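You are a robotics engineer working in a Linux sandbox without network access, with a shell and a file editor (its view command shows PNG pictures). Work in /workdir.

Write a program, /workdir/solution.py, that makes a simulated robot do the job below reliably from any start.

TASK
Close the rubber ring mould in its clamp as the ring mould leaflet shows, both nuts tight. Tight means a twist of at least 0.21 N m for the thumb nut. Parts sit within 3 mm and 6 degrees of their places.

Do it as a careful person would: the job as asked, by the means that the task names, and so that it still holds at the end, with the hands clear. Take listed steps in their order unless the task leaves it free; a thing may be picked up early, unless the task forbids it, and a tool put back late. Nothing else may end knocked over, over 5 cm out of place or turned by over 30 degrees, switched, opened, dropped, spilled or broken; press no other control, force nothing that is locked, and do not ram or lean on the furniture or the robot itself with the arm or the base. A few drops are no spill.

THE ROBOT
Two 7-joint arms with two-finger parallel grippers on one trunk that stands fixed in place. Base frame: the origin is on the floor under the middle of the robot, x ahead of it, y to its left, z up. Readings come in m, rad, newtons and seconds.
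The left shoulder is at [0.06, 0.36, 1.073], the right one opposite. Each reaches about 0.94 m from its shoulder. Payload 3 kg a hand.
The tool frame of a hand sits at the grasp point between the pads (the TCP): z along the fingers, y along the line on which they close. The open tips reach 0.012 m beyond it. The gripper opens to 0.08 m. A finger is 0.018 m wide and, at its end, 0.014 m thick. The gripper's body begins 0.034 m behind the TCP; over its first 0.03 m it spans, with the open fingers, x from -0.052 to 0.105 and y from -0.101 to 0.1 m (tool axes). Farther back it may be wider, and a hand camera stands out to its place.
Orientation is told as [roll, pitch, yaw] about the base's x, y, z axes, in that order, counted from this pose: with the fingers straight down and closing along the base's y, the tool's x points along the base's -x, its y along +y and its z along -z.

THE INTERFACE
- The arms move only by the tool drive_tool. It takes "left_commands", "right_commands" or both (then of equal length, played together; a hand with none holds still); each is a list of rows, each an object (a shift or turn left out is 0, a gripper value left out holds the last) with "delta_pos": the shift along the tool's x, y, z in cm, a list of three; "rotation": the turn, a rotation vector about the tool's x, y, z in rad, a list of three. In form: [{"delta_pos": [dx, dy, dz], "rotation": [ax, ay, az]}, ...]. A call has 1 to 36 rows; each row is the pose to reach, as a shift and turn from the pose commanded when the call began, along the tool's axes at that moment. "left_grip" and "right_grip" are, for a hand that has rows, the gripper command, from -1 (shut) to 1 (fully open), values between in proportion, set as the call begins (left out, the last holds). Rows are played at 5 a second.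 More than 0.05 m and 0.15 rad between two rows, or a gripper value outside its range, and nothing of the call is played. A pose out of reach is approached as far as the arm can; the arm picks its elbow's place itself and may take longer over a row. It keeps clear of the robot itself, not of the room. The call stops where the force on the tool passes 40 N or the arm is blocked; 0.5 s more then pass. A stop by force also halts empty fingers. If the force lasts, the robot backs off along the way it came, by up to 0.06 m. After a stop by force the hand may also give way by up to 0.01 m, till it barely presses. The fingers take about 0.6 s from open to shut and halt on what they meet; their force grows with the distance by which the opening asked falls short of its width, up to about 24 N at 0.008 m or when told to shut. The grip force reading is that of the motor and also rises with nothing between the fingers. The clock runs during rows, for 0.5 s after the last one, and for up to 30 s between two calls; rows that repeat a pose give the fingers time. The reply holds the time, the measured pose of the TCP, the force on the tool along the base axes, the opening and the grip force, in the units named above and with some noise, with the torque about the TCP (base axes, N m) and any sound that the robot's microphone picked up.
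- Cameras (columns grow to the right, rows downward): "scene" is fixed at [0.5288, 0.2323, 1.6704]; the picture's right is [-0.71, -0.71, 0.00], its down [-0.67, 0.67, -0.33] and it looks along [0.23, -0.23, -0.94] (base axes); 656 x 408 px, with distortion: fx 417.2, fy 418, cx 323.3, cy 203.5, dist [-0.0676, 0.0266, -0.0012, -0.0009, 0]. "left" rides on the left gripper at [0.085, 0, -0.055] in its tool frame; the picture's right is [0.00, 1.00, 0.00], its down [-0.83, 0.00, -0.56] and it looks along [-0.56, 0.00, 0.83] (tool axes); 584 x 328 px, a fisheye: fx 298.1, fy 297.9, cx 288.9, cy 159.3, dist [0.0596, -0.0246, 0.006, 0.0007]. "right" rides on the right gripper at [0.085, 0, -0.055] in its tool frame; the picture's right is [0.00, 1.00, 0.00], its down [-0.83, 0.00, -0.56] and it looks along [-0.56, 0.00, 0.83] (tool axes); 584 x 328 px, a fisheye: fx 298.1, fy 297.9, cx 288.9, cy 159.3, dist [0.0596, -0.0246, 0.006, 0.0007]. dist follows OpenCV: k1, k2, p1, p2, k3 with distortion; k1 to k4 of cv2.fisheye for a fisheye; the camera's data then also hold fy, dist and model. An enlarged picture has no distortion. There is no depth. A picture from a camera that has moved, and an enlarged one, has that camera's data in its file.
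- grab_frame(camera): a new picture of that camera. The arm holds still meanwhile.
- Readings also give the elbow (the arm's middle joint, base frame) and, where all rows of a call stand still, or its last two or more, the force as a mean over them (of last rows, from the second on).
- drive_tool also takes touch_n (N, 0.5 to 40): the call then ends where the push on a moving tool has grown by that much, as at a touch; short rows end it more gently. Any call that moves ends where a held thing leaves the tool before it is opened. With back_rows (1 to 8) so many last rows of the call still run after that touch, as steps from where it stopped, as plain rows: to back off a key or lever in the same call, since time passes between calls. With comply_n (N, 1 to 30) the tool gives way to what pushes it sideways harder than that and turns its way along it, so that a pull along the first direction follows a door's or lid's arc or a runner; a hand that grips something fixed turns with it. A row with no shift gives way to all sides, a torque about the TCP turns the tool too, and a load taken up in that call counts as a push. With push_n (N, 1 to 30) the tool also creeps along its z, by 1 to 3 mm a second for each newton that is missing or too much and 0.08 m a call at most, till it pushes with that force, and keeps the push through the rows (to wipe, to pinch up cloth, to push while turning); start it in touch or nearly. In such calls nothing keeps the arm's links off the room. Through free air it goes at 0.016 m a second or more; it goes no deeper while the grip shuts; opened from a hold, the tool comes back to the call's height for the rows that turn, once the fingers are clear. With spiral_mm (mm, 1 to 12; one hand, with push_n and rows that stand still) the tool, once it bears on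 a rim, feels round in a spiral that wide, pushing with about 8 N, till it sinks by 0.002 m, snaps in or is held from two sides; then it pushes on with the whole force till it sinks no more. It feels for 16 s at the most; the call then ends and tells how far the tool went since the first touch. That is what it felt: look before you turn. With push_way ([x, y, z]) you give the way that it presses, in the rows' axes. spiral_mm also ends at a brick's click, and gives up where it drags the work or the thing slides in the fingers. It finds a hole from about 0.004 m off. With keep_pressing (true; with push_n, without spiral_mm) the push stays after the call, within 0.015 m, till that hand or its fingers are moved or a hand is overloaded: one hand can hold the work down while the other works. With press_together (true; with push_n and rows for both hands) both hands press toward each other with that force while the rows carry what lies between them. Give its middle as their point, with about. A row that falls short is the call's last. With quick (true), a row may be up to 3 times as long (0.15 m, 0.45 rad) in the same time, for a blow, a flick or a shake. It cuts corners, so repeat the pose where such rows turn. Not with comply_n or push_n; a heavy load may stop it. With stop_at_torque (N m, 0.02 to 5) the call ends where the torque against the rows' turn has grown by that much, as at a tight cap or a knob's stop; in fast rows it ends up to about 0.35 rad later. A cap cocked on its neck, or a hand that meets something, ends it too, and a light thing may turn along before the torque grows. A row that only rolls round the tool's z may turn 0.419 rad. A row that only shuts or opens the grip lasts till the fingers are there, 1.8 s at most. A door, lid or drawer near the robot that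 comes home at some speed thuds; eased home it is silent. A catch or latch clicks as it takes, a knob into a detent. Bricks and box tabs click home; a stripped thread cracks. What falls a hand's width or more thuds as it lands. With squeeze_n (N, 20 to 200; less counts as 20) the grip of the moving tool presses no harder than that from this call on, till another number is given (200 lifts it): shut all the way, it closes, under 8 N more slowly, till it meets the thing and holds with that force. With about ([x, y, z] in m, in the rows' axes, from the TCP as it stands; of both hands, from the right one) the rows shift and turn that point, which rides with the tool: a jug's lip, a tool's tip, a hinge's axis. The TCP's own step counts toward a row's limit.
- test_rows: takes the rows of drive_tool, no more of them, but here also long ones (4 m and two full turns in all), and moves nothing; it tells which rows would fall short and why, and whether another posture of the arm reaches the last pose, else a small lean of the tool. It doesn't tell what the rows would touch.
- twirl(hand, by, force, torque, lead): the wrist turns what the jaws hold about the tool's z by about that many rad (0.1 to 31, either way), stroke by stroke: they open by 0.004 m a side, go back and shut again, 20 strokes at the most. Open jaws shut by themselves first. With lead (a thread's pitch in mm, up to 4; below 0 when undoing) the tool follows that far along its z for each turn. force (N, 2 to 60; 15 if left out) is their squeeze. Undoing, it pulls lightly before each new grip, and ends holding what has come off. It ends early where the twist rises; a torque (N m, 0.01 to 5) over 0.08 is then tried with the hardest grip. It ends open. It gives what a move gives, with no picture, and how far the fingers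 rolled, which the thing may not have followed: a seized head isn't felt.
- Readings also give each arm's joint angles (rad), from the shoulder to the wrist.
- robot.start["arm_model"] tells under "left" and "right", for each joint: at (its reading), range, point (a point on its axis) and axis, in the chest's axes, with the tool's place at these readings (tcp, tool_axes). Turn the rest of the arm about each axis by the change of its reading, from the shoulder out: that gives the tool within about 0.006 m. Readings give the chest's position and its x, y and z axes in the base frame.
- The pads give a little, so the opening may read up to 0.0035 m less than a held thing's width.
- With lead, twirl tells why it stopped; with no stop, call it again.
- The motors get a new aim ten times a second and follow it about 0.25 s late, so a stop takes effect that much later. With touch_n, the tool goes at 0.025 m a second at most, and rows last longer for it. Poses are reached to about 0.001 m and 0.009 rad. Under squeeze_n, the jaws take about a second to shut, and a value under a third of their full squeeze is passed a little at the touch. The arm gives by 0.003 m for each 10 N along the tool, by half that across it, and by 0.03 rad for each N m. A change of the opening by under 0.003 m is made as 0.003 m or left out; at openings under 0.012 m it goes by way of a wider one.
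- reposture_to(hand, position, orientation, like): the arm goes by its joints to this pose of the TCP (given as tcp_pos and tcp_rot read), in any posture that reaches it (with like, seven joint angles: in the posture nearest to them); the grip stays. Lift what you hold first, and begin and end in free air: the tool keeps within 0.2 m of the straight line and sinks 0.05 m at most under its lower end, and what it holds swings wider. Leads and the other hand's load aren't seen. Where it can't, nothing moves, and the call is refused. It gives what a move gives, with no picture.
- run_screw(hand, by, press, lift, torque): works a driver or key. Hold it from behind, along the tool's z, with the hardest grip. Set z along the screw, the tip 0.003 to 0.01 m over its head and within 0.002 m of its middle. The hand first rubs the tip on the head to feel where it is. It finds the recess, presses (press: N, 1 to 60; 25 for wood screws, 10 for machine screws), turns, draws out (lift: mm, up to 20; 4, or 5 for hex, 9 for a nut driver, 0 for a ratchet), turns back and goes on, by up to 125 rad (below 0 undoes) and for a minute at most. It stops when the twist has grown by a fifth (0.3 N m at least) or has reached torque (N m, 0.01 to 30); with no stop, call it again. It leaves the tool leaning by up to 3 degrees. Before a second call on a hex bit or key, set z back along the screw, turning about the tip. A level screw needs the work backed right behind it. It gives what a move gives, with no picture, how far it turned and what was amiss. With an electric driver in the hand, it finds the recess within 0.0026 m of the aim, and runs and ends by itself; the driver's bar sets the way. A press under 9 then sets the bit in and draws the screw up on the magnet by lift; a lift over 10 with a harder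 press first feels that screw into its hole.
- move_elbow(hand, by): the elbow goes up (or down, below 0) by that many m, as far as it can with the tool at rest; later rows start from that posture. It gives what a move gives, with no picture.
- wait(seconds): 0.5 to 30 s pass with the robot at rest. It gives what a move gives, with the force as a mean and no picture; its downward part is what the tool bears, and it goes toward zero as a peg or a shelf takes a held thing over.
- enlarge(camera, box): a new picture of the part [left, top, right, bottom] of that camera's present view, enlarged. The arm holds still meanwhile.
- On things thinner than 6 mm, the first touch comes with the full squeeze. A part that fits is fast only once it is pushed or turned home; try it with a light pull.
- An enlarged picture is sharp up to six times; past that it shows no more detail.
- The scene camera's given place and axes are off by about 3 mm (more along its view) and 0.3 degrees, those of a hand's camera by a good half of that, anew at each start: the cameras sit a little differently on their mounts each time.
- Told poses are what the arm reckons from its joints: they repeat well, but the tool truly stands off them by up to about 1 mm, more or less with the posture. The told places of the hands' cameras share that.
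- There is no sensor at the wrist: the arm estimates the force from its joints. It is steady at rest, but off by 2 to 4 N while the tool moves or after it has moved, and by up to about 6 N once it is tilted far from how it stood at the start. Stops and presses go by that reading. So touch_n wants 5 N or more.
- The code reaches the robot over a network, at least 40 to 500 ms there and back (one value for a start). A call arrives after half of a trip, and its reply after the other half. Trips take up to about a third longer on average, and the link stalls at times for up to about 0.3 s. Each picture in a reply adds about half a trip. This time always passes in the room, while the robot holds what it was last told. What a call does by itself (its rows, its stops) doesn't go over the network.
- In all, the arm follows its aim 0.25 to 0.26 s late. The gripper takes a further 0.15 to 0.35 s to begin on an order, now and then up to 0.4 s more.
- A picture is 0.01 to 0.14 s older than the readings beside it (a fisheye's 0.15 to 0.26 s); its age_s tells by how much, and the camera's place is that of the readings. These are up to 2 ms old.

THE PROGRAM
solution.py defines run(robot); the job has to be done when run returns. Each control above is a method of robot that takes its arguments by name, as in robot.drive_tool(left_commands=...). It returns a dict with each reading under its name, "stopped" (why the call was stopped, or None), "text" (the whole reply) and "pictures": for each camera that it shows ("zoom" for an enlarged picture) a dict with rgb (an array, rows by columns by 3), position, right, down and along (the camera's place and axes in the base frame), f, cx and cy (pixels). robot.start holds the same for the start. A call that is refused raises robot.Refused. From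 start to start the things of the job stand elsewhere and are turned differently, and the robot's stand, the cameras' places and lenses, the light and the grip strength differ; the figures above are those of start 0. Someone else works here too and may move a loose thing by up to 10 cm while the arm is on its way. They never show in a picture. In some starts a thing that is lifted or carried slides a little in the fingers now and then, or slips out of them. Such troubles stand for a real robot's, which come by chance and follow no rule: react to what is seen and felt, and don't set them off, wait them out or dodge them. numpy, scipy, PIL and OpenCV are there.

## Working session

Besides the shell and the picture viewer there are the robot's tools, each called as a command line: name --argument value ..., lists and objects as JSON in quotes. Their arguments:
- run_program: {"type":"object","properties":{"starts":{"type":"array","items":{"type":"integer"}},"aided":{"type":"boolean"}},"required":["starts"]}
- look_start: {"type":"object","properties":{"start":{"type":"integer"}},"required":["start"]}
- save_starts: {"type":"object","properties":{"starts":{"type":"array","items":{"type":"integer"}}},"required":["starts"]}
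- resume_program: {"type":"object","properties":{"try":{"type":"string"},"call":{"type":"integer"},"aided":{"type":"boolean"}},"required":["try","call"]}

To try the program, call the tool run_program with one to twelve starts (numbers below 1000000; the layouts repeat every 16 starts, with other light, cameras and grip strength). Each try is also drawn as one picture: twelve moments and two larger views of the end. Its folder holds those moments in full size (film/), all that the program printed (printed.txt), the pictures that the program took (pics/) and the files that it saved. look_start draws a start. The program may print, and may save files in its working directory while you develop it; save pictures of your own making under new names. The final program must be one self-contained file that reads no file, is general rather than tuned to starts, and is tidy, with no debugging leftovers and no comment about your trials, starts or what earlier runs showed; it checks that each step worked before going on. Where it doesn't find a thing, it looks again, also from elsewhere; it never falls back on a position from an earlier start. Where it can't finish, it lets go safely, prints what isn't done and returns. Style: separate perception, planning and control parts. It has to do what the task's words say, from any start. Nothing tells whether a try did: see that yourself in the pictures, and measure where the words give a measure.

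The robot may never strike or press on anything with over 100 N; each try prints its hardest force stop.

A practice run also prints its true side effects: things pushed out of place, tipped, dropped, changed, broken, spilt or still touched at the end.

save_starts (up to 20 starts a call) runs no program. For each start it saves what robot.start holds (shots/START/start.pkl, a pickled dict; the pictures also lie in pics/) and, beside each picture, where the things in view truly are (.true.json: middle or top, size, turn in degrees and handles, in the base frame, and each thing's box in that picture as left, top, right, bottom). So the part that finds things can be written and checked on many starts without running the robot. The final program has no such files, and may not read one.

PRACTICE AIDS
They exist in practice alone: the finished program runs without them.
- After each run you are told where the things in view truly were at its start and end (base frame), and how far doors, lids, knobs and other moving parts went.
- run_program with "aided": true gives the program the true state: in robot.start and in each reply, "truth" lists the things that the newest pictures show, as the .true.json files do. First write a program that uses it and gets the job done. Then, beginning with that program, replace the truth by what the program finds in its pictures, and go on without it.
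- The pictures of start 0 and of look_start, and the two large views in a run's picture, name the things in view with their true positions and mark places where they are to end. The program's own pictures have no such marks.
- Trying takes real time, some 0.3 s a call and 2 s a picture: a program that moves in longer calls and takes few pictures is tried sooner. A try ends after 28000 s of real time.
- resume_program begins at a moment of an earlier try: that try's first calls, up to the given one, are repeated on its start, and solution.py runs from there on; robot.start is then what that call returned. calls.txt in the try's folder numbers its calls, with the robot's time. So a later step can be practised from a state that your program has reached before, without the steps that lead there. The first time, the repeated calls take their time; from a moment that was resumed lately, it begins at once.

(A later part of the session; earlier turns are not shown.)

```bash
cd /workdir && cat src/30_fit.py src/35_find.py
```

```text
# ======================================================================================
# Perception
# ======================================================================================

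class Grid:
    """A map of the table from above: rows run along x, columns along y."""

    CELL, LOW, SHAPE = 2 * MM, np.array([0.2, -0.7]), (520, 700)

    @classmethod
    def cells(cls, points):
        cells = np.clip(np.rint((points[..., :2] - cls.LOW) / cls.CELL), 0, np.subtract(cls.SHAPE, 1)).astype(int)
        return cells[..., 0], cells[..., 1]

    @classmethod
    def place(cls, cell):
        return cls.LOW + np.asarray(cell) * cls.CELL

    @classmethod
    def paint(cls, image, points, value):
        """Fill the convex hull of the points."""
        corners = np.rint(16 * (points[:, :2] - cls.LOW)[:, ::-1] / cls.CELL).astype(np.int32)
        return cv2.fillConvexPoly(image, cv2.convexHull(corners), value, shift=4)

    @classmethod
    def depth_inside(cls, mask):
        return cv2.distanceTransform(mask.astype(np.uint8), cv2.DIST_L2, 5) * cls.CELL


class View:
    """An undistorted picture, the camera's pose, and the things that may stand in its way."""

    TABLE_TINT, GLARE = np.array([0.72, 1.0, 1.28]), 0.93

    def __init__(self, picture, camera, blockers=()):
        self.rgb = np.asarray(picture["rgb"], np.uint8)
        self.image = cv2.GaussianBlur(self.rgb.astype(np.float32), (0, 0), 0.8)
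        self.focal = np.array([picture["f"], picture.get("fy", picture["f"])])
        self.centre = np.array([picture["cx"], picture["cy"]])
        self.camera, self.blockers = camera, list(blockers)

    @classmethod
    def imagined(cls, camera, blockers):
        """A blank view of about the field of a hand's camera, to tell what it would show."""
        return cls({"rgb": np.zeros((60, 110, 3)), "f": 50.0, "cx": 55.0, "cy": 30.0}, camera, blockers)

    @property
    def eye(self):
        return self.camera[:3, 3]

    def local(self, points):
        return (points - self.eye) @ self.camera[:3, :3]

    def project(self, points):
        local = self.local(points)
        return self.centre + self.focal * local[..., :2] / np.maximum(local[..., 2:], 1e-3)

    def on_level(self, pixels, z):
        """Where the rays through the pixels meet a level plane."""
        slopes = (np.asarray(pixels) - self.centre) / self.focal
        rays = np.concatenate([slopes, np.ones_like(slopes[..., :1])], -1) @ self.camera[:3, :3].T
        return self.eye + rays * (z - self.eye[2]) / np.minimum(rays[..., 2:], -1e-3)

    def contains(self, pixels, border=4):
        return ((pixels > border) & (pixels < np.array(self.rgb.shape[1::-1]) - 1 - border)).all(-1)

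    def sample(self, pixels, image=None):
        image = self.image if image is None else image
        flat = np.asarray(pixels, np.float32).reshape(-1, 2)
        padded = np.resize(flat, (int(np.ceil(len(flat) / 512)) or 1, 512, 2))
        values = cv2.remap(image, padded[..., 0], padded[..., 1], cv2.INTER_LINEAR, borderMode=cv2.BORDER_REPLICATE)
        return values.reshape(-1, *image.shape[2:])[:len(flat)].reshape(*np.shape(pixels)[:-1], *image.shape[2:])

    def hidden(self, points, things, margin):
        hidden = np.zeros(len(points), bool)
        for solids, pose in things:
            back = inverse(pose)
            eye, local = transform(back, self.eye), transform(back, points)
            for solid in solids:
                hidden |= solid.hides(eye, local, margin)
        return hidden

    def clear_of(self, points, others):
        """Which points are in the picture, with neither the hand nor another thing before them."""
        return self.contains(self.project(points)) & ~self.hidden(points, list(others) + self.blockers, 0.8 * MM)

    def shadow_of(self, things, margin):
        """The pixels that the things cover."""
        mask = np.zeros(self.rgb.shape[:2], np.uint8)
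        for solids, pose in things:
            for solid in solids:
                points = transform(pose, solid.grown(margin).skin(30 * MM))
                if self.local(points)[:, 2].min() > 0.02:
                    cv2.fillConvexPoly(mask, cv2.convexHull(self.project(points).round().astype(np.int32)), 1)
        return mask > 0

    @cached_property
    def unblocked(self):
        return ~self.shadow_of(self.blockers, 2 * MM)

    @cached_property
    def colours(self):
        """A mask for each colour that matters, with the camera's colour cast taken out by the table's blue."""
        def analysed(image):
            hue, saturation, value = np.moveaxis(cv2.cvtColor(image / 255, cv2.COLOR_RGB2HSV), -1, 0)
            return hue, saturation, value, (hue > 190) & (hue < 240) & (saturation > 0.22)

        _, saturation, _, blue = analysed(self.image)
        plain = blue & (saturation > 0.3)
        tint = np.median(self.image[plain], 0) if plain.mean() > 0.1 else self.TABLE_TINT
        gains = np.clip(self.TABLE_TINT * tint.mean() / tint, 0.85, 1.18).astype(np.float32)
        hue, saturation, value, blue = analysed(self.image * gains)
        light = np.median(value[blue]) if blue.mean() > 0.02 else 0.45
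        return {"table": blue,
                "pink": ((hue > 315) | (hue < 10)) & (saturation > 0.17) & (saturation < 0.6),
                "gold": (hue > 12) & (hue < 80) & (saturation > np.where(value > self.GLARE, 0.1, 0.3)),
                "steel": (saturation < 0.22) & (value > 0.7 * light),
                "black": (saturation < 0.26) & (value < 0.9 * light)}

    def from_above(self, mask, z):
        """The mask laid onto the map's grid at height z, with NaN where the view shows nothing."""
        plane = np.array([[0, Grid.CELL, Grid.LOW[0] - self.eye[0]], [Grid.CELL, 0, Grid.LOW[1] - self.eye[1]],
                          [0, 0, z - self.eye[2]]])
        lens = np.array([[self.focal[0], 0, self.centre[0]], [0, self.focal[1], self.centre[1]], [0, 0, 1]])
        return cv2.warpPerspective(np.where(self.unblocked, mask, np.nan).astype(np.float32),
                                   lens @ self.camera[:3, :3].T @ plane, Grid.SHAPE[::-1],
                                   flags=cv2.INTER_LINEAR | cv2.WARP_INVERSE_MAP, borderValue=np.nan)


def own_edges(view, shape, pose, others):
    eye = transform(inverse(pose), view.eye)
    edges = np.concatenate([shape.edges, *(shape.underside if eye[2] < 0 else ()), *[side.flanks(eye) for side in shape.round_sides]])
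    points = transform(pose, edges[:, :3])
    facing = np.abs((unit(edges[:, :3] - eye) * edges[:, 3:]).sum(-1)) < 0.97
    return edges[facing & view.clear_of(points, others) & ~view.hidden(points, [(shape.solids, pose)], -0.25 * MM)]


def visible_edges(view, shape, pose, others):
    """The samples of the edges of the shape and its riders that the view shows, in the shape's own frame."""
    members = [(shape, np.eye(4)), *shape.riders]
    bodies = [(member.solids, pose @ offset) for member, offset in members]
    shown = []
    for index, (member, offset) in enumerate(members):
        edges = own_edges(view, member, pose @ offset, [*others, *bodies[:index], *bodies[index + 1:]])
        shown.append(np.hstack([transform(offset, edges[:, :3]), edges[:, 3:] @ offset[:3, :3].T]))
    return np.concatenate(shown)


def share_shown(view, shape, pose, others):
    return len(visible_edges(view, shape, pose, others)) / len(shape.edges)


def projected_edges(view, edges, pose):
    """The edge samples as points, pixels and unit normals in the picture."""
    points = transform(pose, edges[:, :3])
    pixels = view.project(points)
    along = unit(view.project(points + 0.1 * MM * edges[:, 3:] @ pose[:3, :3].T) - pixels)
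    return points, pixels, np.stack([-along[:, 1], along[:, 0]], -1)


def nearest_steps(view, pixels, normals, reach):
    """How far along each normal the colour steps most sharply, and how clear that step is (0 to 1)."""
    offsets = np.arange(-reach - 2, reach + 3)
    along = np.stack([normals[:, 1], -normals[:, 0]], -1)
    grid = (pixels[:, None, None] + offsets[None, :, None, None] * normals[:, None, None]
            + np.array([-2, 0, 2])[None, None, :, None] * along[:, None, None])
    profile = view.sample(grid).mean(2)
    steps = np.linalg.norm(profile[:, 2:] - profile[:, :-2], axis=-1)
    contrast = steps[:, 1:-1] / (profile[:, 2:-2].mean(-1) + 40)
    peaks = (steps[:, 1:-1] >= steps[:, :-2]) & (steps[:, 1:-1] > steps[:, 2:])
    merit = peaks * np.minimum(contrast, 0.5) * np.exp(-0.7 * (offsets[2:-2] / reach) ** 2)
    rows, best = np.arange(len(pixels)), merit.argmax(1)
    before, peak, after = (steps[rows, best + k] for k in range(3))
    fraction = 0.5 * (before - after) / np.minimum(before - 2 * peak + after, -1e-6)
    clarity = peaks[rows, best] * np.clip((contrast[rows, best] - 0.035) / 0.1, 0, 1)
    return offsets[2:-2][best] + np.clip(fraction, -0.5, 0.5), clarity


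def edge_equations(view, edges, pose, reach):
    """Pixel misfits of the edges, their weights, and their slopes for a step of the part and of the camera."""
    points, pixels, normals = projected_edges(view, edges, pose)
    local = view.local(points)
    reach = int(np.clip(reach * view.focal[0] / local[:, 2].mean(), 3, 30))
    misfits, clarity = nearest_steps(view, pixels, normals, reach)
    slope = normals * view.focal / local[:, 2:]
    slope = np.column_stack([slope, -(slope * local[:, :2]).sum(-1) / local[:, 2]])
    world = slope @ view.camera[:3, :3].T
    by_part = np.hstack([world, np.cross(points - pose[:3, 3], world)])
    by_camera = -np.hstack([slope, np.cross(local, slope)])
    return misfits, clarity, by_part, by_camera, reach


def solve_robustly(slopes, misfits, clarity, scale, prior_weights, prior_misfits):
    """Least squares that discounts stray edges; all edges together count as a few dozen measurements."""
    step = np.zeros(slopes.shape[1])
    share = min(1.0, 60 / max(clarity.sum(), 1)) / 0.5 ** 2
    for width in (2 * scale, scale, scale):
        weights = share * clarity / (1 + ((misfits - slopes @ step) / width) ** 2) ** 2
        normal = (slopes * weights[:, None]).T @ slopes + prior_weights
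        step = np.linalg.solve(normal, slopes.T @ (weights * misfits) + prior_weights @ prior_misfits)
    return step


def fit_pose(views, shape, pose, leeway, others=(), anchor=None, reach=2 * MM, axes=np.eye(3)):
    """Draw the shape's edges onto those in the views; leeway says how far the pose may leave the anchor.

    Leeway is three shifts and three turns along the given axes.
    Returns the pose and its support: the share of the visible edges that the pictures bear out.
    """
    anchor = pose if anchor is None else anchor
    frame = np.kron(np.eye(2), axes)
    prior = frame @ np.diag(np.asarray(leeway) ** -2.0) @ frame.T
    support = 0.0
    for stage in (1, 1, 0.6, 0.6, 0.3, 0.3, 0.2):
        shown = [(view, visible_edges(view, shape, pose, others)) for view in views]
        equations = [edge_equations(view, edges, pose, stage * reach) for view, edges in shown if len(edges) > 8]
        if not equations:
            return pose, 0.0
        misfits, clarity, slopes = (np.concatenate([part[k] for part in equations]) for k in range(3))
        scale = max(1.2, 0.35 * max(part[4] for part in equations))
        step = solve_robustly(slopes, misfits, clarity, scale, prior, pose_difference(anchor, pose))
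        support = float((np.minimum(2 * clarity, 1) * (np.abs(misfits - slopes @ step) < 1.3)).mean())
        pose = nudged(pose, step)
    return pose, support


def fit_mount(views, shape, pose, others):
    """The small shift and turn of the camera on its mount that makes all views of a part on the table agree.

    Returns it with the part's pose and the support that the views then give.
    """
    views, told, table = [copy.copy(view) for view in views], [view.camera for view in views], pose[2, 3]
    pose = fit_pose(views, shape, pose, ON_TABLE, others, reach=6 * MM)[0]
    mount = np.zeros(6)
    leeway = np.array([0.02, 0.02, 0.5 * MM, 1e-3, 1e-3, 0.3] + [1.5 * MM] * 3 + [0.003] * 3)
    for reach in (3.5, 3.5, 2, 2, 1, 1, 0.7, 0.7):
        equations = [edge_equations(view, visible_edges(view, shape, pose, others), pose, reach * MM) for view in views]
        misfits, clarity, by_part, by_camera = (np.concatenate([part[k] for part in equations]) for k in range(4))
        slopes = np.hstack([by_part, by_camera])
        prior = np.concatenate([UP * (table - pose[2, 3]), swing_between(pose[:3, 2], UP), -mount])
        step = solve_robustly(slopes, misfits, clarity, 0.5 * equations[0][4], np.diag((0.25 * leeway) ** -2.0), prior)
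        pose, mount = nudged(pose, step[:6]), mount + step[6:]
        for view, camera in zip(views, told):
            view.camera = camera @ nudged(np.eye(4), mount)
    return nudged(np.eye(4), mount), pose, np.median([fit_pose([view], shape, pose, ANY_HEIGHT, others)[1] for view in views])


ON_TABLE = (0.01, 0.01, 0.3 * MM, 0.0003, 0.0003, 0.3)
ANY_HEIGHT = (0.01, 0.01, 0.01, 0.002, 0.002, 0.3)
IN_STACK = (1 * MM, 1 * MM, 0.1 * MM, 0.0003, 0.0003, 0.02)
ON_STUD = (0.1 * MM, 0.1 * MM, 3 * MM, 0.0003, 0.0003, 0.3)
IN_SEAT = (0.3 * MM, 0.3 * MM, 2 * MM, 0.0003, 0.0003, 0.02)
COCKED = (3 * MM, 3 * MM, 3 * MM, 0.1, 0.1, 0.1)
ASTRAY = (0.01, 0.01, 0.01, 0.3, 0.3, 0.3)
IN_FINGERS = (1 * MM, 0.3 * MM, 2 * MM, 0.002, 0.03, 0.003)
FAIR_SUPPORT, CLEAR_SUPPORT, PLAIN_SUPPORT, FULL_SUPPORT = 0.42, 0.52, 0.6, 0.78


def levelled(pose):
    return flat_pose(*pose[:3, 3], yaw_of(pose))


def fit_resting(views, shape, pose, leeway, others, reach=4 * MM):
    """A fit of a part that is not held; a round one has no turn about its axis to be found."""
    spins = shape.is_round and abs(pose[2, 2]) > 0.5
    return fit_pose(views, shape, pose, leeway[:5] + (1e-3,) if spins else leeway, others, reach=reach)


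def likeliest(fits):
    """The best of some fits; the first is the one expected, and gives way only to a clearly better one."""
    expected, *others = fits
    return max([(expected, expected[1] + 0.08)] + [(fit, fit[1]) for fit in others], key=lambda entry: entry[1])[0]


def level_or_cocked(view, shape, fit, others):
    """The fit, unless it is poor and the part is plainly seen to lie cocked there, with one side up on something."""
    if fit[1] > FULL_SUPPORT:
        return fit
    cocked = fit_resting([view], shape, fit[0], COCKED, others)
    return likeliest([fit, cocked]) if cocked[1] > FULL_SUPPORT else fit


def hull_slice(views, masks, z):
    """The cells at height z that the views, bar one in five, show inside their masks; NaN where none looks."""
    layers = np.sort([view.from_above(mask, z) for view, mask in zip(views, masks)], 0)
    return np.take_along_axis(layers, np.isfinite(layers).sum(0, keepdims=True) // 5, 0)[0]


def table_height(views):
    """Roughly the height at which the views agree best on where the table's top shows."""
    def discord(z):
        layers = [view.from_above(view.colours["table"], z) for view in views]
        shared = np.isfinite(layers).sum(0) > 1
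        most, least = np.fmax.reduce(layers)[shared], np.fmin.reduce(layers)[shared]
        return (most - least).sum() / max(most.sum(), 1.0) if most.sum() > 2000 else 1.0

    rough = min(np.arange(0.56, 0.92, 0.02), key=discord)
    return min(rough + np.arange(-16, 17, 4) * MM, key=discord) - 4 * MM


def table_top(bare):
    """The map's cells that lie on the table: the smallest rectangle round all that is seen bare."""
    top = np.zeros(Grid.SHAPE, np.uint8)
    cells = np.argwhere(ndimage.binary_opening(bare, iterations=8))[:, ::-1].astype(np.int32)
    if len(cells):
        cv2.fillConvexPoly(top, cv2.boxPoints(cv2.minAreaRect(cells)).round().astype(np.int32), 1)
    return top > 0


def wide_parts(mask):
    """The parts of a map's mask that are wider than any part of the mould."""
    return Grid.depth_inside(Grid.depth_inside(mask) <= 0.06) < 0.06


def peaks_of(scores, least, spacing):
    """The cells at which a map's scores peak, the highest first and one to a ridge."""
    ridges, count = ndimage.label((scores > least) & (scores > ndimage.maximum_filter(scores, int(spacing / Grid.CELL)) - 1e-4), np.ones((3, 3)))
    return sorted(ndimage.maximum_position(scores, ridges, range(1, count + 1)), key=lambda cell: -scores[cell])


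def outline_template(shape, yaw):
    """Weights that add up the cells inside the outline and take off those in a band around it."""
    corners = shape.outline @ rotation(UP * yaw)[:2, :2].T
    half = int(np.abs(corners).max() / Grid.CELL) + 4
    inside = np.zeros((8 * (2 * half + 1),) * 2, np.uint8)
    cv2.fillConvexPoly(inside, np.rint(8 * (corners[:, ::-1] / Grid.CELL + half) + 3.5).astype(np.int32), 1)
    band = (cv2.distanceTransform(1 - inside, cv2.DIST_L2, 3) < 20) & (inside == 0)
    inside, band = (cv2.resize(part.astype(np.float32), None, fx=1 / 8, fy=1 / 8, interpolation=cv2.INTER_AREA)
                    for part in (inside, band))
    return inside / inside.sum() - band / band.sum()


def outline_matches(views, shape, table, allowed, colours):
    """Poses at which the shape's outline stands out in its colours, the best first, with their scores."""
    shoulder = max(shape.waist, shape.height - 6 * MM)
    evidence = hull_slice(views, [np.any([view.colours[name] for name in colours], 0) for view in views], table + shoulder)
    if shape.waist < shape.height:
        evidence = np.fmin(evidence, hull_slice(views, [~view.colours["table"] for view in views], table + shape.waist))
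    evidence = np.nan_to_num(evidence, nan=0.4)
    yaws = np.arange(0, np.pi, np.radians(5)) if shape.period >= np.pi else [0.0]
    best, best_yaw = np.zeros(Grid.SHAPE, np.float32), np.zeros(Grid.SHAPE, np.float32)
    for yaw in yaws:
        scores = cv2.filter2D(evidence, -1, outline_template(shape, yaw)) * allowed
        best_yaw[scores > best] = yaw
        best = np.maximum(best, scores)
    return [(flat_pose(*Grid.place(cell), table, best_yaw[cell]), float(best[cell])) for cell in peaks_of(best, 0.42, shape.width)[:8]]


def look_alike_turns(shape):
    """Turns that leave the outline as it is, or nearly, but not the part."""
    return {2 * np.pi: (0.0, np.pi), np.pi / 6: (0.0, np.pi / 12)}.get(shape.period, (0.0,))


def fit_any_way_round(view, shape, pose, others):
    fits = [fit_resting([view], shape, pose @ flat_pose(yaw=turn), ON_TABLE, others) for turn in look_alike_turns(shape)]
    return max(fits, key=lambda fit: fit[1])


def fit_held(view, shape, pose, axes, others):
    """Where a held part is, which may have slid or tipped between the fingers; axes are the tool's."""
    fits = []
    for tip, slide in itertools.product((0.0, 0.15, -0.15), (0, 3, 6, -3, 9, 12)):
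        guess = nudged(pose, np.concatenate([-UP * slide * MM, axes[:, 1] * tip]))
        fits.append(fit_pose([view], shape, guess, IN_FINGERS, others, reach=2.5 * MM, axes=axes))
        if fits[-1][1] > FULL_SUPPORT:
            break
    return likeliest(fits)


def fit_view_by_view(views, shape, pose, others):
    """The mean of the fits to each view alone, which bears cameras that disagree a little."""
    shown = [share_shown(view, shape, pose, others) for view in views]
    fits = [fit_resting([view], shape, pose, ON_TABLE, others) for view, share in zip(views, shown) if share > 0.6 * max(shown)]
    if not fits:
        return pose, 0.0
    weights = np.array([support for _, support in fits]) ** 3 + 1e-6
    step = np.average([pose_difference(fitted, pose) for fitted, _ in fits], 0, weights)
    return nudged(pose, step), float(np.mean([support for _, support in fits]))


def looks_hollow(views, top):
    """Whether a brass part's top has a dark middle, as the bush's funnel has."""
    middle = top + np.concatenate([circle(radius * MM, 0, count=12)[:, :3] for radius in (1, 2.5, 4)])
    rim = top + circle(6.5 * MM, 0, count=24)[:, :3]
    ratios = [np.percentile(view.sample(view.project(middle))[:, 0], 15) / np.median(view.sample(view.project(rim))[:, 0] + 1)
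              for view in views if view.clear_of(middle, ()).all()]
    return bool(ratios) and np.median(ratios) < 0.8


def brass_top_agrees(views, shape, pose):
    return not (shape.is_round and is_upright(pose)) or looks_hollow(views, transform(pose, UP * shape.height)) == (shape is BUSH)


def sightings(views, shape, table, allowed, others=(), colours=None):
    """Where the views show a part of this shape standing on the table: (merit, shape, pose), merit up to 1."""
    found = []
    for guess, score in outline_matches(views, shape, table, allowed, colours or [shape.colour]):
        fits = [fit_view_by_view(views, shape, guess @ flat_pose(yaw=turn), others) for turn in look_alike_turns(shape)]
        pose, support = max(fits, key=lambda fit: fit[1])
        if support > 0.45:
            found.append((support * np.sqrt(score) * (1 if brass_top_agrees(views, shape, pose) else 0.6), shape, pose))
    return found


def brass_spots(views, table, allowed):
    """Places on the table at which something small looks like brass, the likeliest first."""
    def share_of_views(z):
        layers = np.array([view.from_above(view.colours["gold"], z) for view in views])
        return np.nansum(layers, 0) / np.maximum(np.isfinite(layers).sum(0), 1)

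    disc = outline_template(SLIM, 0.0)
    scores = np.max([cv2.filter2D(share_of_views(table + z * MM).astype(np.float32), -1, disc) for z in (12, 22, 33)], 0) * allowed
    return [np.append(Grid.place(cell), table) for cell in peaks_of(scores, 0.25, 40 * MM)[:6]]


def silhouette_match(view, shape, pose, evidence):
    """Slide the part over the table to where its silhouette stands out best: (score, pose)."""
    def shrunk(image):
        return cv2.resize(image.astype(np.float32), None, fx=0.25, fy=0.25, interpolation=cv2.INTER_AREA)

    inside = shrunk(view.shadow_of([(shape.solids, pose)], 0.0))
    if inside.sum() < 9:
        return 0.0, pose
    reach = int(0.4 * np.sqrt(inside.sum())) | 1
    near = cv2.dilate(inside, cv2.getStructuringElement(cv2.MORPH_ELLIPSE, (reach + 2, reach + 2)))
    left, top, width, height = cv2.boundingRect((near > 0).astype(np.uint8))
    template = (inside / inside.sum() - (near - inside) / (near - inside).sum())[top:top + height, left:left + width]
    _, score, _, corner = cv2.minMaxLoc(cv2.matchTemplate(shrunk(evidence), template, cv2.TM_CCORR))
    middle = corners_of((shape.solids, pose)).mean(0)
    pixel = view.project(middle) + 4 * (np.array(corner) - (left, top))
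    return score, shifted(pose, view.on_level(pixel, middle[2]) - middle)


def close_sightings(view, shape, spot, others):
    """Fits of a brass part near the spot, standing and in each of its rests: (pose, support)."""
    evidence = (0.5 * view.colours["gold"] + 0.5 * ~view.colours["table"]) * (view.unblocked & ~view.shadow_of(others, 1.5 * MM))
    fits = []
    for rest in (np.eye(4), *shape.rests):
        yaws = ALL_YAWS if abs(rest[2, 2]) < 0.5 else (0.0,)
        matches = sorted((silhouette_match(view, shape, flat_pose(*spot, yaw) @ rest, evidence) for yaw in yaws), key=lambda match: -match[0])
        for _, guess in matches[:4]:
            score, guess = silhouette_match(view, shape, guess, evidence)
            if score > 0.3:
                fits.append(fit_resting([view], shape, guess, ON_TABLE, others))
    return fits
```

```bash
cd /workdir && cat src/36_astray.py src/38_scene.py src/45_arm.py
```

```text
def surface_samples(shape):
    """Points spread evenly over the part's surface, counted from its middle, and the outward normals there."""
    def distance(points):
        return np.min([solid.distance(points) for solid in shape.solids], 0)

    corners = corners_of((shape.padded(1 * MM), np.eye(4)))
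    points = np.random.default_rng(0).uniform(corners.min(0), corners.max(0), (9000, 3))
    points = points[np.abs(distance(points)) < 0.4 * MM][:300]
    normals = unit(np.stack([distance(points + step) - distance(points - step) for step in 0.1 * MM * np.eye(3)], -1))
    outside = distance(points + 1 * MM * normals) > 0.4 * MM
    return points[outside] - UP * shape.height / 2, normals[outside]


def unexplained(view, colour, things):
    """How much each pixel speaks for (up to 1) or against a part of the colour that is none of the things."""
    evidence = np.where(view.colours[colour], 1.0, np.where(view.colours["table"], -1.0, -0.5))
    explained = np.zeros(evidence.shape, bool)
    for thing in sorted(things, key=lambda thing: thing.position[2]):
        alike = thing.shape.colour == colour
        explained[view.shadow_of([(thing.shape.solids, thing.pose)], 1.5 * MM if alike else -1.5 * MM)] = alike
    return cv2.blur((np.minimum(evidence, ~explained) * view.unblocked).astype(np.float32), (7, 7))


def evidence_at(views, images, points):
    return np.array([view.contains(pixels := view.project(points)) * view.sample(pixels, image) for view, image in zip(views, images)])


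def patches_of(points):
    """The points, parted into those that hang together as seen from above, in the order of their first ones."""
    mask = np.zeros(Grid.SHAPE, bool)
    mask[Grid.cells(points)] = True
    labels = ndimage.label(ndimage.binary_dilation(mask))[0][Grid.cells(points)]
    return [points[labels == label] for label in dict.fromkeys(labels) if (labels == label).sum() > 8]


def covering_poses(views, images, shape, seeds, table):
    """Poses of any slant at which the silhouette is filled with the part's colour and a band around it is not, the best first.

    They are found by a random search that starts with the part's middle at the seeds.
    """
    def scores_of(middles, axes):
        spokes, outward = points @ axes.swapaxes(1, 2), normals @ axes.swapaxes(1, 2)
        facing = np.array([np.abs(outward @ unit(view.eye - middles)[..., None])[..., 0] for view in views])
        inner, outer = (scale ** 2 * (facing * evidence_at(views, images, middles[:, None] + scale * spokes)).mean((0, 2))
                        for scale in (1, 1.25))
        return inner - 0.6 * (outer - inner) - 20 * np.maximum(table - middles[:, 2] - spokes[..., 2].min(1), 0)

    chance, (points, normals) = np.random.default_rng(0), surface_samples(shape)
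    middles, axes = chance.choice(seeds, 400), Rotation.from_quat(chance.normal(size=(400, 4))).as_matrix()
    scores = scores_of(middles, axes)
    for spread in np.geomspace(1.0, 0.04, 150):
        steps = spread * chance.normal(size=(len(scores), 6)) * (chance.random((len(scores), 6)) < 0.5)
        moved, turned = middles + 0.3 * shape.width * steps[:, :3], rotation(0.6 * steps[:, 3:]) @ axes
        trial = scores_of(moved, turned)
        better = trial > scores
        middles[better], axes[better], scores[better] = moved[better], turned[better], trial[better]
        kept = np.argsort(-scores)[:max(30, int(0.975 * len(scores)))]
        middles, axes, scores = middles[kept], axes[kept], scores[kept]
    return [make_pose(middle, turn) @ flat_pose(z=-shape.height / 2) for middle, turn, score in zip(middles, axes, scores) if score > 0.1]


def look_alikes(shape, pose):
    """The poses that give much the same silhouette as this one."""
    ways_up = [way for way in (pose, pose @ turned_over(2, shape.height / 2, shape.height / 2)) if way[2, 2] >= 0 or not shape.reversible]
    return [way @ flat_pose(yaw=turn) for way in ways_up for turn in look_alike_turns(shape)]


def fit_any_pose(views, shape, things, seeds, table):
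    """Find a part however it lies, near seeds given with the likeliest first; returns its pose and its support."""
    def fitted(pose, reach):
        return fit_pose(views, shape, pose, ASTRAY[:5] + (1e-3,) if shape.is_round else ASTRAY, others, reach=reach, axes=pose[:3, :3])

    def shown(fit):
        return np.mean([share_shown(view, shape, fit[0], others) for view in views])

    def merit(fit):
        return (2 * fit[1] - 1) * shown(fit)

    others = [(thing.shape.solids, thing.pose) for thing in things]
    images = [unexplained(view, shape.colour, things) for view in views]
    found = [(None, 0.0)]
    for patch in patches_of(seeds[evidence_at(views, images, seeds).mean(0) > 0.3])[:5]:
        if found[-1][1] < FULL_SUPPORT:
            guesses = covering_poses(views, images, shape, patch, table)[::3]
            fits = [fitted(alike, 5 * MM) for guess in guesses for alike in look_alikes(shape, guess)]
            fits += [fitted(alike, 3 * MM) for pose, _ in sorted(fits, key=merit)[-2:] for alike in look_alikes(shape, pose)]
            found += [fit for fit in sorted(fits, key=merit)[-1:] if shown(fit) > 0.2]
    return max(found, key=lambda fit: fit[1])


@dataclass(eq=False)
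class Thing:
    """A thing on the table; lost_at is where the hand was when a move of it last went wrong."""

    shape: Shape
    pose: np.ndarray = None
    lost_at: np.ndarray = None

    @property
    def name(self):
        return self.shape.name

    @property
    def position(self):
        return self.pose[:3, 3]

    @property
    def middle(self):
        return transform(self.pose, UP * self.shape.height / 2)

    @property
    def stands(self):
        return self.pose is not None and is_upright(self.pose)

    @property
    def lies(self):
        return abs(self.pose[2, 2]) < 0.5

    @property
    def heading(self):
        return heading_of(self.pose[:3, 2]) if self.lies else yaw_of(self.pose)

    def gap_to(self, point):
        """How far the point lies outside the thing, as seen from above."""
        hull = cv2.convexHull((corners_of((self.shape.solids, self.pose))[:, :2] / MM).astype(np.float32))
        return -MM * cv2.pointPolygonTest(hull, tuple(map(float, point[:2] / MM)), True)


def nearest_equivalent(shape, pose, former):
    """Of the poses that look the same, the one that is turned least from the former."""
    if former is None or shape.is_round:
        return pose
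    turn = yaw_of(inverse(pose) @ former)
    return pose @ flat_pose(yaw=turn - wrapped(turn, shape.period))


def explains(things, shape, spot, margin):
    """Whether one of the things lies at the spot and has the shape's colour."""
    return any(thing.shape.colour == shape.colour and thing.gap_to(spot) < margin for thing in things)


def best_assignment(things, found):
    """For each thing a sighting of its shape or None, no two at one place, with the greatest merit in all."""
    def merit(choice):
        chosen = [sighting for sighting in choice if sighting]
        if any(np.linalg.norm(a[2][:2, 3] - b[2][:2, 3]) < 0.45 * (a[1].width + b[1].width)
               for a, b in itertools.combinations(chosen, 2)):
            return -1.0
        return sum(sighting[0] for sighting in chosen)

    options = [[None] + [sighting for sighting in found if sighting[1] is thing.shape] for thing in things]
    return max(itertools.product(*options), key=merit)


class Scene:
    """What is known of the table and of the things on it."""

    LOW_CLUTTER, TALL_CLUTTER, CLUTTER_SLOPE = 24 * MM, 0.28, 2.8
    PLAIN_MERIT, SEARCH_REACH, PLATE_PLAY = 0.58, 0.1, 2.6 * MM

    def __init__(self):
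        self.clamp, self.yellow, self.stout, self.slim, self.pink, self.plate, self.bush = map(
            Thing, (CLAMP, YELLOW, STOUT, SLIM, PINK, PLATE, BUSH))
        self.nuts = [Thing(NUT), Thing(NUT)]
        self.parts = [self.yellow, self.stout, self.slim, self.pink, self.plate, *self.nuts, self.bush]
        self.mounted, self.held = [], None
        self.table = self.clutter = self.bare = None
        self.leads = {}

    @property
    def stack(self):
        return [self.clamp] + self.mounted

    @property
    def loose(self):
        return [part for part in self.parts if part not in self.mounted and part is not self.held]

    @property
    def missing(self):
        return [part for part in self.loose if part.pose is None]

    @property
    def plate_seat(self):
        """The pose of the mounted plate when it is right down."""
        return flat_pose(*self.plate.middle[:2], self.clamp.position[2] + PLATE_TOP - PLATE_HEIGHT, yaw_of(self.plate.pose))

    @property
    def plate_is_wedged(self):
        return self.plate in self.mounted and self.plate.position[2] - self.plate_seat[2, 3] > self.PLATE_PLAY

    def known(self, without=()):
        absent = [*without, *self.carried_with(self.held)]
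        return [thing for thing in [self.clamp] + self.parts if thing.pose is not None and thing not in absent]

    def bodies(self, without=()):
        return [(thing.shape.solids, thing.pose) for thing in self.known(without)]

    def bodies_near(self, point, without=()):
        return [body for body in self.bodies(without) if np.linalg.norm(body[1][:2, 3] - point[:2]) < 0.2]

    def stack_shape(self):
        back = inverse(self.clamp.pose) if self.mounted else None
        return replace(CLAMP, riders=tuple((part.shape, back @ part.pose) for part in self.mounted))

    def move_stack(self, pose):
        for part in self.mounted:
            part.pose = pose @ inverse(self.clamp.pose) @ part.pose
        self.clamp.pose = pose

    def carried_with(self, thing):
        return self.stack if thing is self.clamp else [thing]

    def put(self, thing, pose):
        if thing is self.clamp:
            self.move_stack(pose)
        thing.pose = pose

    @contextmanager
    def supposing(self):
        """Undo, on leaving, whatever was moved or mounted meanwhile."""
        poses, mounted = {thing: thing.pose for thing in [self.clamp] + self.parts}, list(self.mounted)
        yield
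        self.mounted = mounted
        for thing, pose in poses.items():
            thing.pose = pose

    def set_table(self, z):
        for thing in [self.clamp] + self.parts:
            if thing.pose is not None:
                thing.pose = raised(thing.pose, z - self.table)
        self.table = z

    def measure_table(self, views):
        self.table = table_height(views)
        heights = [fit_pose(views, shape, max(found, key=lambda sighting: sighting[0])[2], ANY_HEIGHT, reach=4 * MM)[0][2, 3]
                   for shape in (YELLOW, PINK, PLATE) if (found := sightings(views, shape, self.table, True))]
        self.table = float(np.median(heights)) if heights else self.table

    def find_stack(self, views):
        """Find the clamp, with all that is mounted in it, wherever it stands in the views."""
        shape = self.stack_shape()
        shape.period = 2 * np.pi if self.mounted else np.pi
        found = [sighting for colours in (["steel"], ["steel", "gold", "pink", "black"])
                 for sighting in sightings(views, shape, self.table, True, colours=colours)]
        if found:
            self.move_stack(nearest_equivalent(CLAMP, max(found, key=lambda sighting: sighting[0])[2], self.clamp.pose))
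        return bool(found)

    def survey(self, views):
        """Find all things anew; returns those that the views do not show."""
        if self.table is None:
            self.measure_table(views)
        bare = np.fmax.reduce([view.from_above(view.colours["table"], self.table) for view in views]) > 0.5
        top = table_top(bare)
        open_ground = top & ~wide_parts(~bare)
        placed = list(self.stack) if self.find_stack(views) else []
        missing = [] if placed else [self.clamp]
        for group in ([PLATE], [YELLOW], [PINK], [NUT], [STOUT, SLIM, BUSH]):
            things = [thing for thing in self.loose if thing.shape in group]
            others = [(thing.shape.solids, thing.pose) for thing in placed]
            found = [sighting for shape in {thing.shape for thing in things}
                     for sighting in sightings(views, shape, self.table, open_ground | (shape.width > NUT.width), others)
                     if (shape.is_round or sighting[0] > self.PLAIN_MERIT) and not explains(placed, shape, sighting[2][:3, 3], 3 * MM)]
            for thing, sighting in zip(things, best_assignment(things, found)):
                thing.pose = sighting[2] if sighting else None
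                (placed if sighting else missing).append(thing)
        self.map_clutter(views, top)
        for shape in {part.shape for part in self.loose} if missing else ():
            spots = (brass_spots(views, self.table, open_ground) if shape.is_round else
                     [pose[:3, 3] for pose, _ in outline_matches(views, shape, self.table, open_ground, [shape.colour])])
            self.leads[shape] = [spot for spot in spots if not explains(placed, shape, spot, 6 * MM)]
        return missing

    def map_clutter(self, views, top):
        """Heights for all else on the table: small things count as low, wide ones as leaning sheets."""
        layers = [view.from_above(np.where(view.shadow_of(self.bodies(), 5 * MM) & ~view.colours["table"], np.nan,
                                           ~view.colours["table"]), self.table) for view in views]
        seen = np.isfinite(np.fmax.reduce([view.from_above(view.unblocked, self.table) for view in views]))
        strange = ndimage.binary_opening((np.fmin.reduce(layers) > 0.5) | ~seen, iterations=2)
        strange_on_top = ndimage.binary_opening(strange & top, iterations=3)
        sheets = Grid.depth_inside(~wide_parts(strange_on_top)) < 0.03
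        slope = np.minimum(self.CLUTTER_SLOPE * Grid.depth_inside(strange), self.TALL_CLUTTER)
        self.clutter = (strange_on_top * np.maximum(self.LOW_CLUTTER, slope * sheets)).astype(np.float32)
        self.bare = top & ~strange

    def identify(self, view, spot, suspect):
        """Find which brass part is near the spot and how it lies; the suspect takes that part's former pose."""
        others = self.bodies_near(spot, [suspect])
        fits = [] if suspect.pose is None else [(suspect, fit_resting([view], suspect.shape, suspect.pose, ON_TABLE, others))]
        fits += [(thing, fit) for thing in self.loose if thing.shape.is_round
                 for fit in close_sightings(view, thing.shape, np.append(spot[:2], self.table), others)]
        merits = [((thing, pose), support * (1 if brass_top_agrees([view], thing.shape, pose) else 0.6))
                  for thing, (pose, support) in fits if share_shown(view, thing.shape, pose, others) > 0.25]
        if not merits or (best := likeliest(merits))[1] < CLEAR_SUPPORT:
            return False
        thing, pose = best[0]
        suspect.pose = thing.pose
        self.pick_out(thing, pose)
        return True

    def pick_out(self, thing, pose):
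        """What passed for clutter turns out to be the thing."""
        thing.pose = pose
        Grid.paint(self.clutter, corners_of((thing.shape.padded(8 * MM), pose)), 0.0)

    def likely_spots(self, thing):
        """Where to look for a part that has gone astray, the likeliest spot first and none twice."""
        sighted = None if thing.pose is None else thing.position
        spots = []
        for spot in (sighted, thing.lost_at, self.clamp.position, *self.leads.get(thing.shape, [])[:3]):
            if spot is not None and all(np.linalg.norm(spot[:2] - other[:2]) > 0.4 * self.SEARCH_REACH for other in spots):
                spots.append(np.append(spot[:2], self.table + self.LOW_CLUTTER))
        return spots

    def find_astray(self, thing, views, spot):
        """Look around the spot for a part that may lean on something or lie on it; returns whether it was found."""
        extent = np.array([self.SEARCH_REACH, self.SEARCH_REACH, 0.0])
        seeds = np.append(spot[:2], self.table) + np.random.default_rng(0).uniform(-extent, extent + UP * 0.085, (60000, 3))
        seeds = seeds[np.argsort(np.linalg.norm(seeds - spot, axis=1))]
        seeds = seeds[self.clutter[Grid.cells(seeds)] < 2 * self.LOW_CLUTTER]
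        things = [other for other in self.known([thing]) if np.linalg.norm(other.position - spot) < 0.3]
        pose, support = fit_any_pose(views, thing.shape, things, seeds, self.table)
        if support > PLAIN_SUPPORT:
            self.pick_out(thing, pose)
        return support > PLAIN_SUPPORT

    def update_loose(self, thing, view):
        """Fit a loose thing close to where it was; returns whether the view could be made sense of."""
        others = self.bodies_near(thing.position, [thing])
        pose, support = fit = fit_any_way_round(view, thing.shape, thing.pose, others)
        if thing.shape.is_round and (support <= FULL_SUPPORT or not brass_top_agrees([view], thing.shape, pose)):
            return self.identify(view, thing.position, thing)
        pose, support = level_or_cocked(view, thing.shape, fit, others)
        if support > CLEAR_SUPPORT:
            thing.pose = nearest_equivalent(thing.shape, pose, thing.pose)
        return support > CLEAR_SUPPORT

    def find_in_place(self, thing, place, view, tolerance):
        """Look for a part in or just above its place, and count it as mounted if it sits home; returns whether it is there."""
        thing.pose, others = place.pose, self.bodies_near(place.pose[:3, 3], [thing])
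        if thing.shape is NUT:
            found = seated = self.update_nut(thing, view)
        else:
            fits = [fit_resting([view], thing.shape, raised(place.pose, gap), IN_SEAT, others, 2 * MM)
                    for gap in np.arange(0, place.entry + 1 * MM, 2.5 * MM)]
            pose, support = level_or_cocked(view, thing.shape, likeliest(fits), others)
            gap = thing.shape.gap_under(pose, place.pose)
            found, seated = support > PLAIN_SUPPORT, gap < max(tolerance, place.loose_fit)
            thing.pose = place.pose if gap < tolerance else pose
        if found and seated:
            self.mounted.append(thing)
        return found

    def update_stack(self, view, leeway=ON_TABLE, reach=4 * MM):
        """Fit the clamp and what is mounted close to where they were; returns whether the view bears them out."""
        others = self.bodies_near(self.clamp.position, self.stack)
        pose, support = fit_pose([view], self.stack_shape(), self.clamp.pose, leeway, others, levelled(self.clamp.pose), reach)
        if support < FAIR_SUPPORT:
            return False
        self.move_stack(pose)
        for thing in self.stack:
            others = self.bodies_near(thing.position, [thing])
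            level = thing.shape is not NUT and not (thing is self.plate and self.plate_is_wedged)
            if self.mounted and level and share_shown(view, thing.shape, thing.pose, others) > 0.25:
                pose, support = fit_resting([view], thing.shape, levelled(thing.pose), IN_STACK, others, 1.5 * MM)
                thing.pose = pose if support > FAIR_SUPPORT else thing.pose
        return True

    def update_plate(self, view):
        """Until the nuts hold it the plate may ride up and wedge on its studs; returns whether it has risen or sunk."""
        plate, seat, others = self.plate, self.plate_seat, self.bodies_near(self.plate.position, [self.plate])
        pose, support = fit_resting([view], PLATE, plate.pose, ON_TABLE, others)
        if support > PLAIN_SUPPORT and abs(pose[2, 3] - plate.position[2]) < self.PLATE_PLAY:
            return False
        guesses = [seat @ make_pose(UP * (front + back) / 2, rotation(np.array([0.0, (back - front) / np.ptp(STUDS), 0.0])))
                   for front, back in itertools.product(np.arange(0, 25, 4) * MM, repeat=2)]
        pose, support = max((fit_resting([view], PLATE, guess, COCKED, others) for guess in guesses), key=lambda fit: fit[1])
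        moved = support > FULL_SUPPORT and abs(pose[2, 3] - plate.position[2]) > self.PLATE_PLAY
        if moved:
            plate.pose = pose
        return moved

    def update_nut(self, nut, view):
        """Find how high a nut stands on its stud; returns whether the view bears it out."""
        stud = min((transform(self.clamp.pose, (*stud, 0.0)) for stud in STUDS), key=lambda foot: np.linalg.norm(foot - nut.position))
        others = self.bodies_near(nut.position, [nut])
        fits = [fit_pose([view], NUT, flat_pose(*stud + UP * height, yaw), ON_STUD, others)
                for height in np.linspace(PLATE_TOP, THREAD_START, 4) for yaw in look_alike_turns(NUT)]
        pose, support = max(fits, key=lambda fit: fit[1])
        if support > FAIR_SUPPORT:
            nut.pose = pose
        return support > FAIR_SUPPORT

    def play_under(self, nut):
        """The gap between a nut and the plate."""
        return nut.position[2] - self.plate.position[2] - PLATE_HEIGHT

    def label_share(self, view, side):
        """How much of one long side of the clamp shows paper, where bare steel mirrors the table; None if hidden."""
        points = transform(self.clamp.pose, [(x * MM, side * 45.3 * MM, z * MM) for x in range(-40, 41, 2) for z in (4, 5.5, 7)])
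        points = points[view.clear_of(points, self.bodies_near(self.clamp.position, [self.clamp]))]
        if len(points) < 50:
            return None
        return 1 - float(view.sample(view.project(points), view.colours["table"].astype(np.float32)).mean())
# ======================================================================================
# Planning
# ======================================================================================

class Reach:
    """What one arm can reach, and the paths of its tool."""

    STRETCH_MARGIN = 0.009
    ROLL_MARGIN = 0.25

    def __init__(self, model, chest):
        points = np.array(model["point"]) + chest
        axes = np.array(model["axis"])
        start = make_pose(np.array(model["tcp"]) + chest, np.array(model["tool_axes"]).T)
        wrist = transform(inverse(start), points[5])
        self.shoulder = points[0]
        self.stretch = np.linalg.norm(points[3] - points[0]) + np.linalg.norm(points[5] - points[3])
        self.wrist_back, self.wrist_aside = -wrist[2], np.hypot(*wrist[:2])
        self.roll_sense = -np.sign(axes[6] @ start[:3, 2])
        self.roll_zero = heading_of(wrist) - self.roll_sense * model["at"][6]
        self.roll_range = np.sort(self.roll_of_joint(np.array(model["range"][6])))

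    def roll_of_joint(self, angle):
        return self.roll_zero + self.roll_sense * angle

    def _forearm(self, pose):
        """Roughly the forearm's direction, with the elbow up."""
        return unit(unit(pose[:3, 3] - self.wrist_back * pose[:3, 2] - self.shoulder) - 0.25 * UP)

    def _outward(self, pose):
        """The direction from the wrist to the tool's axis."""
        forearm, along = self._forearm(pose), pose[:3, 2]
        return unit(forearm - (forearm @ along) * along)

    def bend(self, pose):
        """The angle by which the tool points more steeply down than the forearm."""
        forearm, along = self._forearm(pose), pose[:3, 2]
        return np.arccos(forearm @ along) * np.sign(forearm[2] - along[2] + 0.2)

    def slack(self, pose):
        """How much farther the arm could still stretch at this pose."""
        wrist = pose[:3, 3] - self.wrist_back * pose[:3, 2] - self.wrist_aside * self._outward(pose)
        return self.stretch - self.STRETCH_MARGIN - np.linalg.norm(wrist - self.shoulder)

    def roll(self, pose):
        """The last joint's turn at this pose, counted anticlockwise from above."""
        outward = self._outward(pose) @ pose[:3, :3]
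        middle = self.roll_range.mean()
        return middle + wrapped(heading_of(-outward) - middle)

    def roll_slack(self, pose):
        roll = self.roll(pose)
        return min(roll - self.roll_range[0], self.roll_range[1] - roll) - self.ROLL_MARGIN

    def allows(self, pose):
        return self.slack(pose) > 0 and self.roll_slack(pose) > 0

    def _swing_and_twist(self, pose, roll):
        swing = swing_between(-UP, pose[:3, 2])
        twist = yaw_of(rotation(-swing) @ pose[:3, :3] @ FINGERS_DOWN)
        expected = heading_of(pose[:3, 3] - self.shoulder) + roll
        return np.append(swing, expected + wrapped(twist - expected))

    def path(self, start, roll, end, step, turn_step=0.12):
        """Poses from start, where the wrist has the given roll, to end; they ease in and out and roll the way that it allows."""
        travel = end[:3, 3] - start[:3, 3]
        slight = is_near(start, raised(end, -travel[2]), 0.03, 0.15)
        first, last = self._swing_and_twist(start, roll), self._swing_and_twist(end, roll if slight else self.roll(end))
        length = max(np.linalg.norm(travel) / step, np.linalg.norm(last - first) / turn_step)
        count = int(np.ceil(length)) + (2 if length > 2 else 0) or 1
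        pace = np.minimum(1, np.minimum(np.arange(count) + 1, count - np.arange(count)) / 3) if length > 2 else np.ones(count)
        pace = pace if pace.sum() >= length else np.insert(pace, count // 2, 1.0)
        poses = []
        for share in np.cumsum(pace) / pace.sum():
            turn = first + share * (last - first)
            poses.append(make_pose(start[:3, 3] + share * travel, rotation(turn[:3]) @ tool_axes(turn[3])))
        return poses
```

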